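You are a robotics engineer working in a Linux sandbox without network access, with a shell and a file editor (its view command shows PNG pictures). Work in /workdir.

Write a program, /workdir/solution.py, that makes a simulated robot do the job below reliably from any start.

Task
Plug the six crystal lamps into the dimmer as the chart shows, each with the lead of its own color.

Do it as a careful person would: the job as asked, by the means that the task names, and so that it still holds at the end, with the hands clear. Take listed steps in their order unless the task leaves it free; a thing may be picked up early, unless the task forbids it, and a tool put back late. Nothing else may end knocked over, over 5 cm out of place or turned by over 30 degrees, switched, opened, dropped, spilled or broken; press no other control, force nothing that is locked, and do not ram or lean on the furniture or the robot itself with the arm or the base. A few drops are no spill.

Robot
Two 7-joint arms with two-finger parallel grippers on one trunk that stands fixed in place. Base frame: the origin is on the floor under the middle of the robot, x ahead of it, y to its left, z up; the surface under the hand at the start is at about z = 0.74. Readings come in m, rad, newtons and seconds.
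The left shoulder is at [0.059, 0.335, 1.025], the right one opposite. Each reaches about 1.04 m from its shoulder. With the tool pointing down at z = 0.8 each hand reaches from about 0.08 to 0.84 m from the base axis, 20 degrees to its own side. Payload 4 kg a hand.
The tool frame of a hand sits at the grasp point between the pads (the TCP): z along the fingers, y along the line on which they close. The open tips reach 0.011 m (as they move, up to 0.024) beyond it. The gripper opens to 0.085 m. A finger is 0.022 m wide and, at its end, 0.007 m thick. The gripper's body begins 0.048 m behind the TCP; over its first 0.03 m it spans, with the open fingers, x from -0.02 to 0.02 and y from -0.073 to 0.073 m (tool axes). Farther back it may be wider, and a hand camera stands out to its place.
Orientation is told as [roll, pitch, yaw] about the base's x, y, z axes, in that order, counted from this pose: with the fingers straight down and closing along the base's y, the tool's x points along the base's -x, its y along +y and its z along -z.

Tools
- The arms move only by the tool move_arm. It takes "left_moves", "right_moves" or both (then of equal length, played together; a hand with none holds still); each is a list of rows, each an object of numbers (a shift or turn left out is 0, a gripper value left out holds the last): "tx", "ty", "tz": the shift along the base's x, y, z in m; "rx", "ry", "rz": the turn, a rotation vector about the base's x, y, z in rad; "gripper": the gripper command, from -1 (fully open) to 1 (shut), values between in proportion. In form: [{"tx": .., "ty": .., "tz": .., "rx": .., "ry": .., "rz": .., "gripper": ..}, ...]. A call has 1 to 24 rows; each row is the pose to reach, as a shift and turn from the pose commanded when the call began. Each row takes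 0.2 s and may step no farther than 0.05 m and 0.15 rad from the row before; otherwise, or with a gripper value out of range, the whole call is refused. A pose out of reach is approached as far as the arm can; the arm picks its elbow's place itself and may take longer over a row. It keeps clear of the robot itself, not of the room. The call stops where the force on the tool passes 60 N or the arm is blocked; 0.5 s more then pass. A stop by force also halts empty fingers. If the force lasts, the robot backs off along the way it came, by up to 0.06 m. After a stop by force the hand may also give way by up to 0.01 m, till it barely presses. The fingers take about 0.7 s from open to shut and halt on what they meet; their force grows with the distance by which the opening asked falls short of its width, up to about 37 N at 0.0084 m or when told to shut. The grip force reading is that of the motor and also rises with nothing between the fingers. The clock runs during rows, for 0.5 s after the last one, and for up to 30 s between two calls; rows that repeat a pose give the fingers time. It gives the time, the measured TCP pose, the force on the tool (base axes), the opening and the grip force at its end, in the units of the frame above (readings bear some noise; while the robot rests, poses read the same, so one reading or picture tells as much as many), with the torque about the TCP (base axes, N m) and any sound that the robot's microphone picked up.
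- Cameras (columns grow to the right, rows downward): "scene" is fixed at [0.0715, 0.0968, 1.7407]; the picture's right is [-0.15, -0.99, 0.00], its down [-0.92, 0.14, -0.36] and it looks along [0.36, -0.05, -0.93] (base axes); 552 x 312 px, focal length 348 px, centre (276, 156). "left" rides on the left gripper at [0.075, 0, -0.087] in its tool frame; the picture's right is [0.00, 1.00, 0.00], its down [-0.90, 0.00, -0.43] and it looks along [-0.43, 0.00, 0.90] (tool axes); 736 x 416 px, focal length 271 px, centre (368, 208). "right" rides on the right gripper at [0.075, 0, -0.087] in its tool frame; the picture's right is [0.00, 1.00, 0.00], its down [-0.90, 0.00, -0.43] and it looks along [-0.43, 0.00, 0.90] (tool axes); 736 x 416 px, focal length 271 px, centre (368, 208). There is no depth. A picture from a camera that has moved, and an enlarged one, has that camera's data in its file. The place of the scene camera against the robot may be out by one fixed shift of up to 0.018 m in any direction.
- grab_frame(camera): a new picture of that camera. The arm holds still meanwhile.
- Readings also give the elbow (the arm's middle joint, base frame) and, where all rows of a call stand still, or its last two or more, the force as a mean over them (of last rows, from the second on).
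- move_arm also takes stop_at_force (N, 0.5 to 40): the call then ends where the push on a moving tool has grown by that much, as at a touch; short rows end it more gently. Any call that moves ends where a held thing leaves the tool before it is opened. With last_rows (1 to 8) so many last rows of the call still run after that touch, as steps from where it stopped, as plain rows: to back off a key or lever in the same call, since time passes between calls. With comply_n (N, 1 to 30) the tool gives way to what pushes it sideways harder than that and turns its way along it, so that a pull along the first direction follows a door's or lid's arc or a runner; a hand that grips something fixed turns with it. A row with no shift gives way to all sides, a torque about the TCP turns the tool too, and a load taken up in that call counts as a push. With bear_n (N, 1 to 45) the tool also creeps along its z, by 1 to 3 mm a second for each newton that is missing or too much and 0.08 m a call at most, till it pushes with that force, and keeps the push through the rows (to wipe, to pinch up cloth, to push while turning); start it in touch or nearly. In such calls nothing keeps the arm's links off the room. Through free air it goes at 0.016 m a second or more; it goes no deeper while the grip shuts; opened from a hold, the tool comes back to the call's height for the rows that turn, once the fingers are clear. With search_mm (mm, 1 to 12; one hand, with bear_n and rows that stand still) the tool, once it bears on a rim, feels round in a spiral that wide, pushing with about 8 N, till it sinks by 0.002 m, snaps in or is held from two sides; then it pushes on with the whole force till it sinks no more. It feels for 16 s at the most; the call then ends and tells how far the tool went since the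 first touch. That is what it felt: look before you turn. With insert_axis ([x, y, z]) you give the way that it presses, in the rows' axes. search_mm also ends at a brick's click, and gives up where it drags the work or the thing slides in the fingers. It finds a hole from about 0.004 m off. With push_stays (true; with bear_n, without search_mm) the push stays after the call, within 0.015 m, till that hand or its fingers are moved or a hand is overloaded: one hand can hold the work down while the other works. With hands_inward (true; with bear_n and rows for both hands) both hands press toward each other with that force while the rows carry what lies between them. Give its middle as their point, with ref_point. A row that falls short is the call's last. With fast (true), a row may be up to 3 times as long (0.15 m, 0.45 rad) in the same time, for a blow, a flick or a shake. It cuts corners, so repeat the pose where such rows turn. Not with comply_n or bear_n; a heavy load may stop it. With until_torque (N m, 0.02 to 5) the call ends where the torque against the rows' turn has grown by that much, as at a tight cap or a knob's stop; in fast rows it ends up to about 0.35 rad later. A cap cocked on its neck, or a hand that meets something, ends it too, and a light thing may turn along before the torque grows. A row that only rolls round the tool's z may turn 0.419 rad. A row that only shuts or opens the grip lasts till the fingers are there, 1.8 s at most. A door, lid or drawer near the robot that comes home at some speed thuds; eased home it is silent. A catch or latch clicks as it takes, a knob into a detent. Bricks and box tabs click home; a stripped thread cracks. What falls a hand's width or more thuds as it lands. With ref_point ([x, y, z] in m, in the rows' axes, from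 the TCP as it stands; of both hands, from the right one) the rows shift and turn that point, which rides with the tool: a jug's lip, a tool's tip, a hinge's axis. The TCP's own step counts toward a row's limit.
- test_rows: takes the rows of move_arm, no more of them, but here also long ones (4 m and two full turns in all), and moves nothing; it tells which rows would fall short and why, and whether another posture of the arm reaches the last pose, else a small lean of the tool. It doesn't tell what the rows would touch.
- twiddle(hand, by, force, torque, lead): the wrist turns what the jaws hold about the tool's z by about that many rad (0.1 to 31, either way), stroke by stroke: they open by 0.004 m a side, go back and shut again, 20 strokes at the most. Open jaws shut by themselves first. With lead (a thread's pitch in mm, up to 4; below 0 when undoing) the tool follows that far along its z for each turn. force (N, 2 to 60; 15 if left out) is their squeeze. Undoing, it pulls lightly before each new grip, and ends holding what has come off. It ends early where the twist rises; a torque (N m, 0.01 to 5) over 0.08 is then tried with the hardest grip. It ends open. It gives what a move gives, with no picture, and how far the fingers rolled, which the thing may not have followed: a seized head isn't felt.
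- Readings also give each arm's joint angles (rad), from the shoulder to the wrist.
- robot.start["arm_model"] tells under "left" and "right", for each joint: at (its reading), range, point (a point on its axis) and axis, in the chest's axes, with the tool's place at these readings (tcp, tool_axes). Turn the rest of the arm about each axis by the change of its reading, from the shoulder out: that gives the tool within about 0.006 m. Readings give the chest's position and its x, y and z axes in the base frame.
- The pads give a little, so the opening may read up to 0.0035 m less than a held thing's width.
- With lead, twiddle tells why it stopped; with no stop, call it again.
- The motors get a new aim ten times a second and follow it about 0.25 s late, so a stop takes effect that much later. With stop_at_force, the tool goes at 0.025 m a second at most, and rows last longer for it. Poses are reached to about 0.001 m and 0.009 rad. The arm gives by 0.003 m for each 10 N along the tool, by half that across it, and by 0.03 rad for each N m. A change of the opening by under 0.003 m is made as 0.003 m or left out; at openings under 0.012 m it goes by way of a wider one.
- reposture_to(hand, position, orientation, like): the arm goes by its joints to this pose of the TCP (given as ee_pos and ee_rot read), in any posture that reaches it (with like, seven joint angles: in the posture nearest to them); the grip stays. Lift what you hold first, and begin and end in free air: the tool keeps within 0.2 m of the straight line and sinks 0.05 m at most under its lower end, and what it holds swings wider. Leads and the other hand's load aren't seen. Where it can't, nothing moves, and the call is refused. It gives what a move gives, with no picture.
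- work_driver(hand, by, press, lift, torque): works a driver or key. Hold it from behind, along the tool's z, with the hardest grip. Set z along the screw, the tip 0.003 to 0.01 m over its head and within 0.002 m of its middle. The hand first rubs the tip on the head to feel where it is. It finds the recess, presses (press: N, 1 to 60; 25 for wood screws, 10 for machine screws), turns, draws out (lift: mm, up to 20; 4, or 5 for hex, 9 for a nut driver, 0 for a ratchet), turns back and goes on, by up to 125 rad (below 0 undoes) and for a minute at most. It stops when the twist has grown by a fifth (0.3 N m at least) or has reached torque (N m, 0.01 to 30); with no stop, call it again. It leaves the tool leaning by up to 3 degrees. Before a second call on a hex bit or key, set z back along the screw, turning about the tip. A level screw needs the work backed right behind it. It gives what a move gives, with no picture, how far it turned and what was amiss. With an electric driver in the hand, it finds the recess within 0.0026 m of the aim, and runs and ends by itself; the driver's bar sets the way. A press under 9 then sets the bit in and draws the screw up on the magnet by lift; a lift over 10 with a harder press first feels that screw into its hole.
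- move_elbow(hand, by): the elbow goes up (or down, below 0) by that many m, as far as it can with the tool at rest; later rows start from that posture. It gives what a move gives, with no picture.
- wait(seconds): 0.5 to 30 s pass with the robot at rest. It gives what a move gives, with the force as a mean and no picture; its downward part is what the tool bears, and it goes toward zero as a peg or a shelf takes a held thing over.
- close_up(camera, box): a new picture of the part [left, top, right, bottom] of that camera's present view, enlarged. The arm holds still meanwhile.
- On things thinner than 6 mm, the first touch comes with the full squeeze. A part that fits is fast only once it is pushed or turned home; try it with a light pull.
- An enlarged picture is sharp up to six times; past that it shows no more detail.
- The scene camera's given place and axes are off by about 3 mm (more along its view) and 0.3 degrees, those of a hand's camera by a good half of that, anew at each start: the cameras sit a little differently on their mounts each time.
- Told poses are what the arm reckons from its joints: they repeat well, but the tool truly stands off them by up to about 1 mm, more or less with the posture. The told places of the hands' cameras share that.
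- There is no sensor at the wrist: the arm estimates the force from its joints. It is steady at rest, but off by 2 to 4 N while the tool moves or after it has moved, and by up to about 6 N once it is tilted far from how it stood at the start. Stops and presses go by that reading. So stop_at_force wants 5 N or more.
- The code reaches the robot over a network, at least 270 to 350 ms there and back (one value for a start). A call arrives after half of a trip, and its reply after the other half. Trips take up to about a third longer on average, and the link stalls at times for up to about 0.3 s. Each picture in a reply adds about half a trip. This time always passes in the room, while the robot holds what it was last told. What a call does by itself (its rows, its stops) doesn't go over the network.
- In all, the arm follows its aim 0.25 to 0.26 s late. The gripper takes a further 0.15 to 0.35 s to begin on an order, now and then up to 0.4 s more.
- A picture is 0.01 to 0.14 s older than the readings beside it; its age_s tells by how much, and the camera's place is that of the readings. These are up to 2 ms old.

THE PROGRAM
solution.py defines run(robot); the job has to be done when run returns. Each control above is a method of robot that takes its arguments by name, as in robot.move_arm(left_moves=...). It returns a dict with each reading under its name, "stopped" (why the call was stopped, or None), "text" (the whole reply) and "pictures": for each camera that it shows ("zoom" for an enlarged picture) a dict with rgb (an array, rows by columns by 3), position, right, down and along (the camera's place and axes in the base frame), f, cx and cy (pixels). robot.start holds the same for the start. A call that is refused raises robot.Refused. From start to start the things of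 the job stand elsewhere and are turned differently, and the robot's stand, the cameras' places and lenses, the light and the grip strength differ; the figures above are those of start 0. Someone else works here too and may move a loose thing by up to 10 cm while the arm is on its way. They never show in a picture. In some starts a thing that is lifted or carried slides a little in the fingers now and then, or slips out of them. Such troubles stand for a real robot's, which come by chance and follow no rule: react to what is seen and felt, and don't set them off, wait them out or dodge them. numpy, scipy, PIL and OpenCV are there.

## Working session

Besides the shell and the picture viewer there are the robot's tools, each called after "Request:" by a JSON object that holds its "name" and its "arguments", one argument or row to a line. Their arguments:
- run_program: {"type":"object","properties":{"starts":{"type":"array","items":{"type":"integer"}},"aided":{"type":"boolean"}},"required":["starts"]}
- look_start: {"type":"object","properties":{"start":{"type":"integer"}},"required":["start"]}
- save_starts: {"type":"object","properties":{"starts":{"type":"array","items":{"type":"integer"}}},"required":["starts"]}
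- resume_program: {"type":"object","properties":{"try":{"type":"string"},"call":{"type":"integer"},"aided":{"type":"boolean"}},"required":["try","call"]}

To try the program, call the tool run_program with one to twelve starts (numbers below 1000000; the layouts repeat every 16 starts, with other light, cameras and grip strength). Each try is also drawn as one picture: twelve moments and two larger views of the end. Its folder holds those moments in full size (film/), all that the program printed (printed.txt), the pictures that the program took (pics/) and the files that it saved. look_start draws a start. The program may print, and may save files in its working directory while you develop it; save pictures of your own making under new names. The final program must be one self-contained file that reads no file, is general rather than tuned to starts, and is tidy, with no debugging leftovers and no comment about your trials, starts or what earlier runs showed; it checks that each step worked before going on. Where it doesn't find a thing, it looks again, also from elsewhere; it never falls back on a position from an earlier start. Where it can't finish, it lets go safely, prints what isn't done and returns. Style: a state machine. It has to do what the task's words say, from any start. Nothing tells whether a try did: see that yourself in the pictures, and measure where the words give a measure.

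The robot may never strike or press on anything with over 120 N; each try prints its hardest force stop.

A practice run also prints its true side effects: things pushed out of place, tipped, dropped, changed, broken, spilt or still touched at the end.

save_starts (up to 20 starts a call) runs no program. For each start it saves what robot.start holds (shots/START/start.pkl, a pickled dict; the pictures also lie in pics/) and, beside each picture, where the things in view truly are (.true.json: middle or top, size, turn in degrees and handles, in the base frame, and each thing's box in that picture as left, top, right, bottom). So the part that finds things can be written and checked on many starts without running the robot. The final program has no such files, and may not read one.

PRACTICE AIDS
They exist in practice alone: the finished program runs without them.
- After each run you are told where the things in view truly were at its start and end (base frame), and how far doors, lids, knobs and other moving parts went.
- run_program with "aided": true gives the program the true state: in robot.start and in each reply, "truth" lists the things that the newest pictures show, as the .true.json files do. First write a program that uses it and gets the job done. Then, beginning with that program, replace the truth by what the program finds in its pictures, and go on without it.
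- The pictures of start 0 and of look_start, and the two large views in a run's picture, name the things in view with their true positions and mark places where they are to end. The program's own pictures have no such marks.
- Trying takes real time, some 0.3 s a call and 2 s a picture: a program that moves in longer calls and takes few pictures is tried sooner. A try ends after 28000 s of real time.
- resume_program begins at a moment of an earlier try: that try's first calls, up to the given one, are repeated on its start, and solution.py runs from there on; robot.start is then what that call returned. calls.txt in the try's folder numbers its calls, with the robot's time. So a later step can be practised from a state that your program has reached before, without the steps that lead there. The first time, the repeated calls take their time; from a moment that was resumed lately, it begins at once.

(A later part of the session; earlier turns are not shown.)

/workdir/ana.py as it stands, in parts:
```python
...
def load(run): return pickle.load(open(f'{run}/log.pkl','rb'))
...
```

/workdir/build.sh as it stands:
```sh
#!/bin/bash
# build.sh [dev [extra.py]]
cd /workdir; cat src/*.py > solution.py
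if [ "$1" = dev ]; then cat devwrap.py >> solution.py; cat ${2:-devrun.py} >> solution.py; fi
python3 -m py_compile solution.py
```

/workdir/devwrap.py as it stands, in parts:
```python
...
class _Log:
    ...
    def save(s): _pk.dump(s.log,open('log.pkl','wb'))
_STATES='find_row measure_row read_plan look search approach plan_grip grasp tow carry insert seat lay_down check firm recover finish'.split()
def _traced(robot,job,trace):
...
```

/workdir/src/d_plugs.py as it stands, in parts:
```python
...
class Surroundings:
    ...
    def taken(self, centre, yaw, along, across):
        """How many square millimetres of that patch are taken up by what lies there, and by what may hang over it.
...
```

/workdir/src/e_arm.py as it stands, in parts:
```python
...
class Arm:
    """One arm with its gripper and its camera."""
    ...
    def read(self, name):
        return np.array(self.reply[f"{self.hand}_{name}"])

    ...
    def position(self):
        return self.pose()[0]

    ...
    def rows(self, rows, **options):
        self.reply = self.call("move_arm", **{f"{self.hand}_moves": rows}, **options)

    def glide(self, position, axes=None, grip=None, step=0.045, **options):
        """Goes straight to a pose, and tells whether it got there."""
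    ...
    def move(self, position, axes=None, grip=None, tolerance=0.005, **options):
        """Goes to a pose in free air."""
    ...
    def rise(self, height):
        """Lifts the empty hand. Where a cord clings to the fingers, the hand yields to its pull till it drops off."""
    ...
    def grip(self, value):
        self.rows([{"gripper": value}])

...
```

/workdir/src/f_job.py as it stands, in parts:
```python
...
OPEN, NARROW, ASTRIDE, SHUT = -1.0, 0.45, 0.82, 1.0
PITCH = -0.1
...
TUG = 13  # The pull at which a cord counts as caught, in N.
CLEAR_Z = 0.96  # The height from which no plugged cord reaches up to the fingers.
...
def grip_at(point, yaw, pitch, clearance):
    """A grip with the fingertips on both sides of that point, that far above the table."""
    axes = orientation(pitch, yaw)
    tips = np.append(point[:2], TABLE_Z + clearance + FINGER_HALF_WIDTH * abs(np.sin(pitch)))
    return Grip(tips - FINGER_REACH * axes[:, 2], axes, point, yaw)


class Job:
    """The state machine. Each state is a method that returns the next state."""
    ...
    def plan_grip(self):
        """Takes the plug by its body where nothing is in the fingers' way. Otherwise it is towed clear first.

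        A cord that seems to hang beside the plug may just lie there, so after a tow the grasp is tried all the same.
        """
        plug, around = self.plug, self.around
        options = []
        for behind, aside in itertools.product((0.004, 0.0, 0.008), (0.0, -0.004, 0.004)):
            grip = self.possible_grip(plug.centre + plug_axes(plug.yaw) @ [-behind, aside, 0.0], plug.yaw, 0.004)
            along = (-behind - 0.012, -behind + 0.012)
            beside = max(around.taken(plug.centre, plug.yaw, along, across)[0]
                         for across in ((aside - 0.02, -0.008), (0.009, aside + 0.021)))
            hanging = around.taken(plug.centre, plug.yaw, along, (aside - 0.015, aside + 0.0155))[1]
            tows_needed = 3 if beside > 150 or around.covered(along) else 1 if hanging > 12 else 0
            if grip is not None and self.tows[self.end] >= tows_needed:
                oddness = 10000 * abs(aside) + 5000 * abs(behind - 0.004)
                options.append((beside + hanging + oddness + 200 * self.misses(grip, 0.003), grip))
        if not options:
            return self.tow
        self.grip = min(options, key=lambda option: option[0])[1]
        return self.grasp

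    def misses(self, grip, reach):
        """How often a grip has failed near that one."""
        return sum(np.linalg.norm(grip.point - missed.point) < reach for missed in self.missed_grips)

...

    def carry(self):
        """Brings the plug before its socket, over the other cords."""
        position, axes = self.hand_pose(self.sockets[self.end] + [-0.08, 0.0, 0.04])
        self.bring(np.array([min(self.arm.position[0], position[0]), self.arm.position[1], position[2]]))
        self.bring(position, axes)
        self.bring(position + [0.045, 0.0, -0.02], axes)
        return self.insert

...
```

Request:
{"name": "run_program", "arguments": {
  "starts": [131,132,134,135,136,137,138,139],
  "aided": true
}}

```text
start 131: the program ran to its end; ended at 1374 s after 612 calls; force stops 0; side effects: none; picture: runs/028_start131/film.png
truly, at the start (base frame, m): yellow lead middle [0.292, 0.396, 0.743]; yellow plug middle [0.41, 0.4, 0.746], turned -105.0 degrees; yellow plug middle [0.393, 0.334, 0.746], turned -105.0 degrees; purple lead middle [0.262, 0.262, 0.743]; purple plug middle [0.378, 0.284, 0.746], turned -96.0 degrees; purple plug middle [0.371, 0.216, 0.746], turned -96.0 degrees; pink lead middle [0.333, 0.175, 0.743]; pink plug middle [0.451, 0.179, 0.746], turned -105.0 degrees; pink plug middle [0.433, 0.113, 0.746], turned -105.0 degrees; green lead middle [0.288, -0.042, 0.743]; green plug middle [0.4, -0.078, 0.746], turned -91.0 degrees; green plug middle [0.401, -0.01, 0.746], turned -91.0 degrees; white lead middle [0.301, -0.119, 0.743]; white plug middle [0.401, -0.168, 0.746], turned -103.0 degrees; white plug middle [0.422, -0.112, 0.746], turned -91.0 degrees; blue lead middle [0.313, -0.225, 0.743]
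truly, at the end (base frame, m): yellow lead middle [0.405, 0.171, 0.755]; yellow plug middle [0.483, 0.305, 0.77], turned -90.0 degrees; yellow plug middle [0.484, 0.024, 0.77], turned -90.0 degrees; purple lead middle [0.417, 0.242, 0.759]; purple plug middle [0.484, 0.123, 0.77], turned -90.0 degrees; pink lead middle [0.398, 0.012, 0.754]; pink plug middle [0.483, 0.09, 0.769], turned -91.0 degrees; pink plug middle [0.484, -0.125, 0.769], turned -90.0 degrees; green lead middle [0.391, 0.08, 0.756]; green plug middle [0.484, -0.009, 0.77], turned -90.0 degrees; green plug middle [0.484, 0.205, 0.77], turned -90.0 degrees; white lead middle [0.399, -0.182, 0.755]; white plug middle [0.484, -0.325, 0.77], turned -90.0 degrees; white plug middle [0.484, -0.042, 0.77], turned -90.0 degrees; blue lead middle [0.405, -0.098, 0.755]; blue plug middle [0.484, -0.225, 0.77], turned -90.0 degrees

start 132: the program ran to its end; ended at 1206 s after 516 calls; force stops 0; side effects: none; picture: runs/028_start132/film.png
truly, at the start (base frame, m): yellow lead middle [0.285, 0.327, 0.743]; yellow plug middle [0.403, 0.335, 0.746], turned -103.0 degrees; yellow plug middle [0.388, 0.268, 0.746], turned -103.0 degrees; purple lead middle [0.374, 0.209, 0.743]; purple plug middle [0.48, 0.26, 0.746], turned -81.0 degrees; purple plug middle [0.491, 0.193, 0.746], turned -81.0 degrees; pink lead middle [0.39, -0.002, 0.743]; pink plug middle [0.468, 0.086, 0.746], turned -58.0 degrees; pink plug middle [0.504, 0.029, 0.746], turned -58.0 degrees; green lead middle [0.365, -0.13, 0.743]; green plug middle [0.481, -0.113, 0.746], turned -65.0 degrees; green plug middle [0.453, -0.052, 0.746], turned -65.0 degrees; white lead middle [0.361, -0.187, 0.744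]; white plug middle [0.476, -0.22, 0.746], turned -87.0 degrees; white plug middle [0.473, -0.151, 0.747], turned -89.0 degrees; blue lead middle [0.333, -0.329, 0.743]
truly, at the end (base frame, m): yellow lead middle [0.449, 0.114, 0.756]; yellow plug middle [0.534, 0.255, 0.77], turned -90.0 degrees; yellow plug middle [0.534, -0.027, 0.77], turned -90.0 degrees; purple lead middle [0.449, 0.215, 0.754]; purple plug middle [0.534, 0.073, 0.77], turned -90.0 degrees; pink lead middle [0.451, -0.083, 0.753]; pink plug middle [0.534, 0.04, 0.77], turned -90.0 degrees; pink plug middle [0.534, -0.175, 0.769], turned -90.0 degrees; green lead middle [0.434, 0.047, 0.752]; green plug middle [0.533, -0.059, 0.77], turned -90.0 degrees; green plug middle [0.534, 0.155, 0.77], turned -90.0 degrees; white lead middle [0.453, -0.224, 0.755]; white plug middle [0.534, -0.375, 0.77], turned -89.0 degrees; white plug middle [0.534, -0.093, 0.77], turned -90.0 degrees; blue lead middle [0.457, -0.155, 0.756]; blue plug middle [0.533, -0.275, 0.769], turned -90.0 degrees

start 134: the program ran to its end; ended at 1514 s after 650 calls; force stops 0; side effects: none; picture: runs/028_start134/film.png
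truly, at the start (base frame, m): yellow lead middle [0.356, 0.232, 0.743]; yellow plug middle [0.431, 0.323, 0.746], turned -56.0 degrees; yellow plug middle [0.469, 0.266, 0.746], turned -58.0 degrees; purple lead middle [0.348, 0.161, 0.745]; purple plug middle [0.456, 0.21, 0.746], turned -82.0 degrees; purple plug middle [0.463, 0.142, 0.747], turned -80.0 degrees; pink lead middle [0.388, 0.081, 0.744]; pink plug middle [0.504, 0.062, 0.746], turned -117.0 degrees; pink plug middle [0.474, 0.001, 0.746], turned -117.0 degrees; green lead middle [0.382, -0.123, 0.743]; green plug middle [0.489, -0.173, 0.746], turned -98.0 degrees; green plug middle [0.499, -0.106, 0.746], turned -98.0 degrees; white lead middle [0.265, -0.119, 0.742]; white plug middle [0.357, -0.192, 0.746], turned -111.0 degrees; white plug middle [0.382, -0.128, 0.747], turned -111.0 degrees; blue lead middle [0.334, -0.442, 0.743]
truly, at the end (base frame, m): yellow lead middle [0.473, 0.069, 0.762]; yellow plug middle [0.533, 0.205, 0.77], turned -90.0 degrees; yellow plug middle [0.533, -0.076, 0.769], turned -90.0 degrees; purple lead middle [0.456, 0.154, 0.758]; purple plug middle [0.533, 0.305, 0.769], turned -90.0 degrees; purple plug middle [0.534, 0.023, 0.77], turned -90.0 degrees; pink lead middle [0.435, -0.113, 0.757]; pink plug middle [0.533, -0.01, 0.769], turned -91.0 degrees; pink plug middle [0.533, -0.225, 0.769], turned -89.0 degrees; green lead middle [0.433, -0.004, 0.754]; green plug middle [0.533, -0.109, 0.769], turned -90.0 degrees; green plug middle [0.534, 0.105, 0.77], turned -90.0 degrees; white lead middle [0.45, -0.284, 0.753]; white plug middle [0.534, -0.425, 0.77], turned -90.0 degrees; white plug middle [0.534, -0.142, 0.77], turned -90.0 degrees; blue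 lead middle [0.491, -0.178, 0.763]

start 135: the program ran to its end; ended at 1056 s after 458 calls; force stops 0; side effects: none; picture: runs/028_start135/film.png
truly, at the start (base frame, m): yellow lead middle [0.296, 0.265, 0.743]; yellow plug middle [0.395, 0.33, 0.746], turned -74.0 degrees; yellow plug middle [0.414, 0.265, 0.746], turned -74.0 degrees; purple lead middle [0.278, 0.142, 0.743]; purple plug middle [0.387, 0.185, 0.746], turned -84.0 degrees; purple plug middle [0.393, 0.119, 0.746], turned -89.0 degrees; pink lead middle [0.343, 0.118, 0.743]; pink plug middle [0.46, 0.123, 0.746], turned -104.0 degrees; pink plug middle [0.443, 0.057, 0.746], turned -103.0 degrees; green lead middle [0.349, -0.028, 0.743]; green plug middle [0.458, -0.073, 0.746], turned -96.0 degrees; green plug middle [0.465, -0.005, 0.746], turned -96.0 degrees; white lead middle [0.294, -0.212, 0.743]; white plug middle [0.411, -0.226, 0.746], turned -80.0 degrees; white plug middle [0.399, -0.159, 0.746], turned -80.0 degrees; blue lead middle [0.373, -0.314, 0.743]
truly, at the end (base frame, m): yellow lead middle [0.449, 0.114, 0.752]; yellow plug middle [0.533, 0.255, 0.77], turned -90.0 degrees; yellow plug middle [0.533, -0.026, 0.769], turned -90.0 degrees; purple lead middle [0.456, 0.201, 0.754]; purple plug middle [0.534, 0.073, 0.769], turned -90.0 degrees; pink lead middle [0.458, -0.03, 0.758]; pink plug middle [0.534, 0.04, 0.77], turned -90.0 degrees; pink plug middle [0.534, -0.175, 0.77], turned -90.0 degrees; green lead middle [0.433, 0.048, 0.753]; green plug middle [0.534, -0.059, 0.77], turned -90.0 degrees; green plug middle [0.534, 0.155, 0.77], turned -90.0 degrees; white lead middle [0.45, -0.233, 0.753]; white plug middle [0.534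, -0.375, 0.77], turned -90.0 degrees; white plug middle [0.534, -0.092, 0.77], turned -90.0 degrees; blue lead middle [0.45, -0.135, 0.752]; blue plug middle [0.534, -0.275, 0.77], turned -90.0 degrees

start 136: the program ran to its end; ended at 1095 s after 476 calls; force stops 0; side effects: none; picture: runs/028_start136/film.png
truly, at the start (base frame, m): yellow lead middle [0.348, 0.347, 0.743]; yellow plug middle [0.46, 0.382, 0.746], turned -89.0 degrees; yellow plug middle [0.461, 0.314, 0.746], turned -89.0 degrees; purple lead middle [0.304, 0.081, 0.743]; purple plug middle [0.409, 0.136, 0.746], turned -79.0 degrees; purple plug middle [0.422, 0.069, 0.746], turned -79.0 degrees; pink lead middle [0.384, 0.103, 0.748]; pink plug middle [0.498, 0.111, 0.746], turned -102.0 degrees; pink plug middle [0.484, 0.044, 0.746], turned -102.0 degrees; green lead middle [0.343, -0.05, 0.743]; green plug middle [0.45, -0.1, 0.746], turned -99.0 degrees; green plug middle [0.46, -0.033, 0.746], turned -99.0 degrees; white lead middle [0.309, -0.142, 0.743]; white plug middle [0.396, -0.222, 0.746], turned -116.0 degrees; white plug middle [0.426, -0.16, 0.746], turned -116.0 degrees; blue lead middle [0.329, -0.322, 0.743]
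truly, at the end (base frame, m): yellow lead middle [0.449, 0.111, 0.752]; yellow plug middle [0.533, 0.255, 0.769], turned -89.0 degrees; yellow plug middle [0.533, -0.026, 0.769], turned -91.0 degrees; purple lead middle [0.464, 0.195, 0.754]; purple plug middle [0.534, 0.355, 0.77], turned -89.0 degrees; purple plug middle [0.534, 0.072, 0.77], turned -89.0 degrees; pink lead middle [0.448, -0.039, 0.756]; pink plug middle [0.533, 0.04, 0.769], turned -91.0 degrees; pink plug middle [0.534, -0.175, 0.77], turned -90.0 degrees; green lead middle [0.434, 0.049, 0.752]; green plug middle [0.534, -0.059, 0.769], turned -90.0 degrees; green plug middle [0.534, 0.155, 0.77], turned -89.0 degrees; white lead middle [0.449, -0.231, 0.752]; white plug middle [0.534, -0.375, 0.77], turned -90.0 degrees; white plug middle [0.534, -0.093, 0.77], turned -90.0 degrees; blue lead middle [0.448, -0.139, 0.754]

start 137: the program ran to its end; ended at 1094 s after 473 calls; force stops 0; side effects: none; picture: runs/028_start137/film.png
truly, at the start (base frame, m): yellow lead middle [0.376, 0.336, 0.743]; yellow plug middle [0.483, 0.385, 0.746], turned -82.0 degrees; yellow plug middle [0.492, 0.318, 0.746], turned -82.0 degrees; purple lead middle [0.348, 0.176, 0.744]; purple plug middle [0.436, 0.251, 0.746], turned -61.0 degrees; purple plug middle [0.467, 0.191, 0.746], turned -69.0 degrees; pink lead middle [0.368, 0.116, 0.744]; pink plug middle [0.485, 0.124, 0.746], turned -104.0 degrees; pink plug middle [0.471, 0.057, 0.746], turned -100.0 degrees; green lead middle [0.355, -0.004, 0.743]; green plug middle [0.443, -0.082, 0.746], turned -115.0 degrees; green plug middle [0.472, -0.02, 0.746], turned -115.0 degrees; white lead middle [0.317, -0.193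, 0.743]; white plug middle [0.426, -0.237, 0.746], turned -96.0 degrees; white plug middle [0.433, -0.17, 0.746], turned -96.0 degrees; blue lead middle [0.344, -0.283, 0.743]
truly, at the end (base frame, m): yellow lead middle [0.478, 0.108, 0.77]; yellow plug middle [0.534, 0.255, 0.77], turned -89.0 degrees; yellow plug middle [0.533, -0.026, 0.769], turned -90.0 degrees; purple lead middle [0.477, 0.186, 0.759]; purple plug middle [0.534, 0.073, 0.77], turned -90.0 degrees; pink lead middle [0.476, -0.022, 0.757]; pink plug middle [0.534, 0.04, 0.77], turned -90.0 degrees; pink plug middle [0.534, -0.175, 0.769], turned -90.0 degrees; green lead middle [0.434, 0.047, 0.751]; green plug middle [0.533, -0.059, 0.769], turned -90.0 degrees; green plug middle [0.533, 0.155, 0.77], turned -90.0 degrees; white lead middle [0.451, -0.226, 0.754]; white plug middle [0.534, -0.375, 0.769], turned -90.0 degrees; white plug middle [0.534, -0.092, 0.77], turned -90.0 degrees; blue lead middle [0.46, -0.146, 0.756]; blue plug middle [0.534, -0.275, 0.77], turned -90.0 degrees

start 138: the program ran to its end; ended at 1211 s after 529 calls; force stops 0; side effects: none; picture: runs/028_start138/film.png
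truly, at the start (base frame, m): yellow lead middle [0.273, 0.335, 0.743]; yellow plug middle [0.389, 0.359, 0.746], turned -95.0 degrees; yellow plug middle [0.382, 0.291, 0.746], turned -95.0 degrees; purple lead middle [0.328, 0.254, 0.743]; purple plug middle [0.45, 0.253, 0.746], turned -115.0 degrees; purple plug middle [0.421, 0.192, 0.746], turned -115.0 degrees; pink lead middle [0.273, 0.077, 0.743]; pink plug middle [0.392, 0.081, 0.746], turned -94.0 degrees; pink plug middle [0.375, 0.033, 0.746], turned -98.0 degrees; green lead middle [0.335, -0.034, 0.743]; green plug middle [0.418, -0.118, 0.746], turned -119.0 degrees; green plug middle [0.452, -0.058, 0.746], turned -118.0 degrees; white lead middle [0.327, -0.252, 0.743]; white plug middle [0.446, -0.251, 0.746], turned -77.0 degrees; white plug middle [0.424, -0.188, 0.746], turned -68.0 degrees; blue lead middle [0.307, -0.391, 0.743]
truly, at the end (base frame, m): yellow lead middle [0.399, 0.114, 0.754]; yellow plug middle [0.484, 0.255, 0.77], turned -90.0 degrees; yellow plug middle [0.484, -0.026, 0.769], turned -90.0 degrees; purple lead middle [0.403, 0.207, 0.755]; purple plug middle [0.484, 0.073, 0.77], turned -91.0 degrees; pink lead middle [0.385, -0.068, 0.753]; pink plug middle [0.484, 0.04, 0.77], turned -90.0 degrees; pink plug middle [0.484, -0.175, 0.77], turned -91.0 degrees; green lead middle [0.392, 0.021, 0.755]; green plug middle [0.483, -0.059, 0.769], turned -91.0 degrees; green plug middle [0.483, 0.155, 0.769], turned -91.0 degrees; white lead middle [0.4, -0.234, 0.752]; white plug middle [0.484, -0.375, 0.77], turned -91.0 degrees; white plug middle [0.484, -0.093, 0.77], turned -90.0 degrees; blue lead middle [0.399, -0.137, 0.755]; blue plug middle [0.484, -0.275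, 0.77], turned -90.0 degrees

start 139: the program ran to its end; ended at 2204 s after 946 calls; force stops 0; side effects: none; picture: runs/028_start139/film.png
truly, at the start (base frame, m): yellow lead middle [0.262, 0.215, 0.742]; yellow plug middle [0.378, 0.241, 0.746], turned -94.0 degrees; yellow plug middle [0.371, 0.174, 0.746], turned -97.0 degrees; purple lead middle [0.345, 0.186, 0.743]; purple plug middle [0.458, 0.222, 0.746], turned -89.0 degrees; purple plug middle [0.458, 0.154, 0.746], turned -89.0 degrees; pink lead middle [0.346, 0.083, 0.743]; pink plug middle [0.464, 0.076, 0.746], turned -110.0 degrees; pink plug middle [0.441, 0.012, 0.746], turned -110.0 degrees; green lead middle [0.333, -0.069, 0.743]; green plug middle [0.439, -0.122, 0.746], turned -100.0 degrees; green plug middle [0.45, -0.055, 0.746], turned -100.0 degrees; white lead middle [0.269, -0.097, 0.743]; white plug middle [0.375, -0.148, 0.746], turned -99.0 degrees; white plug middle [0.386, -0.081, 0.746], turned -99.0 degrees; blue lead middle [0.383, -0.387, 0.743]
truly, at the end (base frame, m): yellow lead middle [0.449, 0.116, 0.757]; yellow plug middle [0.533, 0.255, 0.77], turned -89.0 degrees; yellow plug middle [0.534, -0.026, 0.77], turned -91.0 degrees; purple lead middle [0.449, 0.213, 0.754]; purple plug middle [0.532, 0.355, 0.77], turned -90.0 degrees; purple plug middle [0.534, 0.073, 0.77], turned -91.0 degrees; pink lead middle [0.494, -0.069, 0.76]; pink plug middle [0.524, 0.089, 0.746], turned 169.0 degrees; pink plug middle [0.534, -0.175, 0.77], turned -91.0 degrees; green lead middle [0.44, 0.029, 0.753]; green plug middle [0.534, -0.059, 0.77], turned -90.0 degrees; green plug middle [0.533, 0.155, 0.77], turned -89.0 degrees; white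 lead middle [0.45, -0.232, 0.755]; white plug middle [0.534, -0.374, 0.77], turned -91.0 degrees; white plug middle [0.533, -0.092, 0.771], turned -90.0 degrees; blue lead middle [0.476, -0.133, 0.764]
Not done: the pink lead isn't in its port.
```

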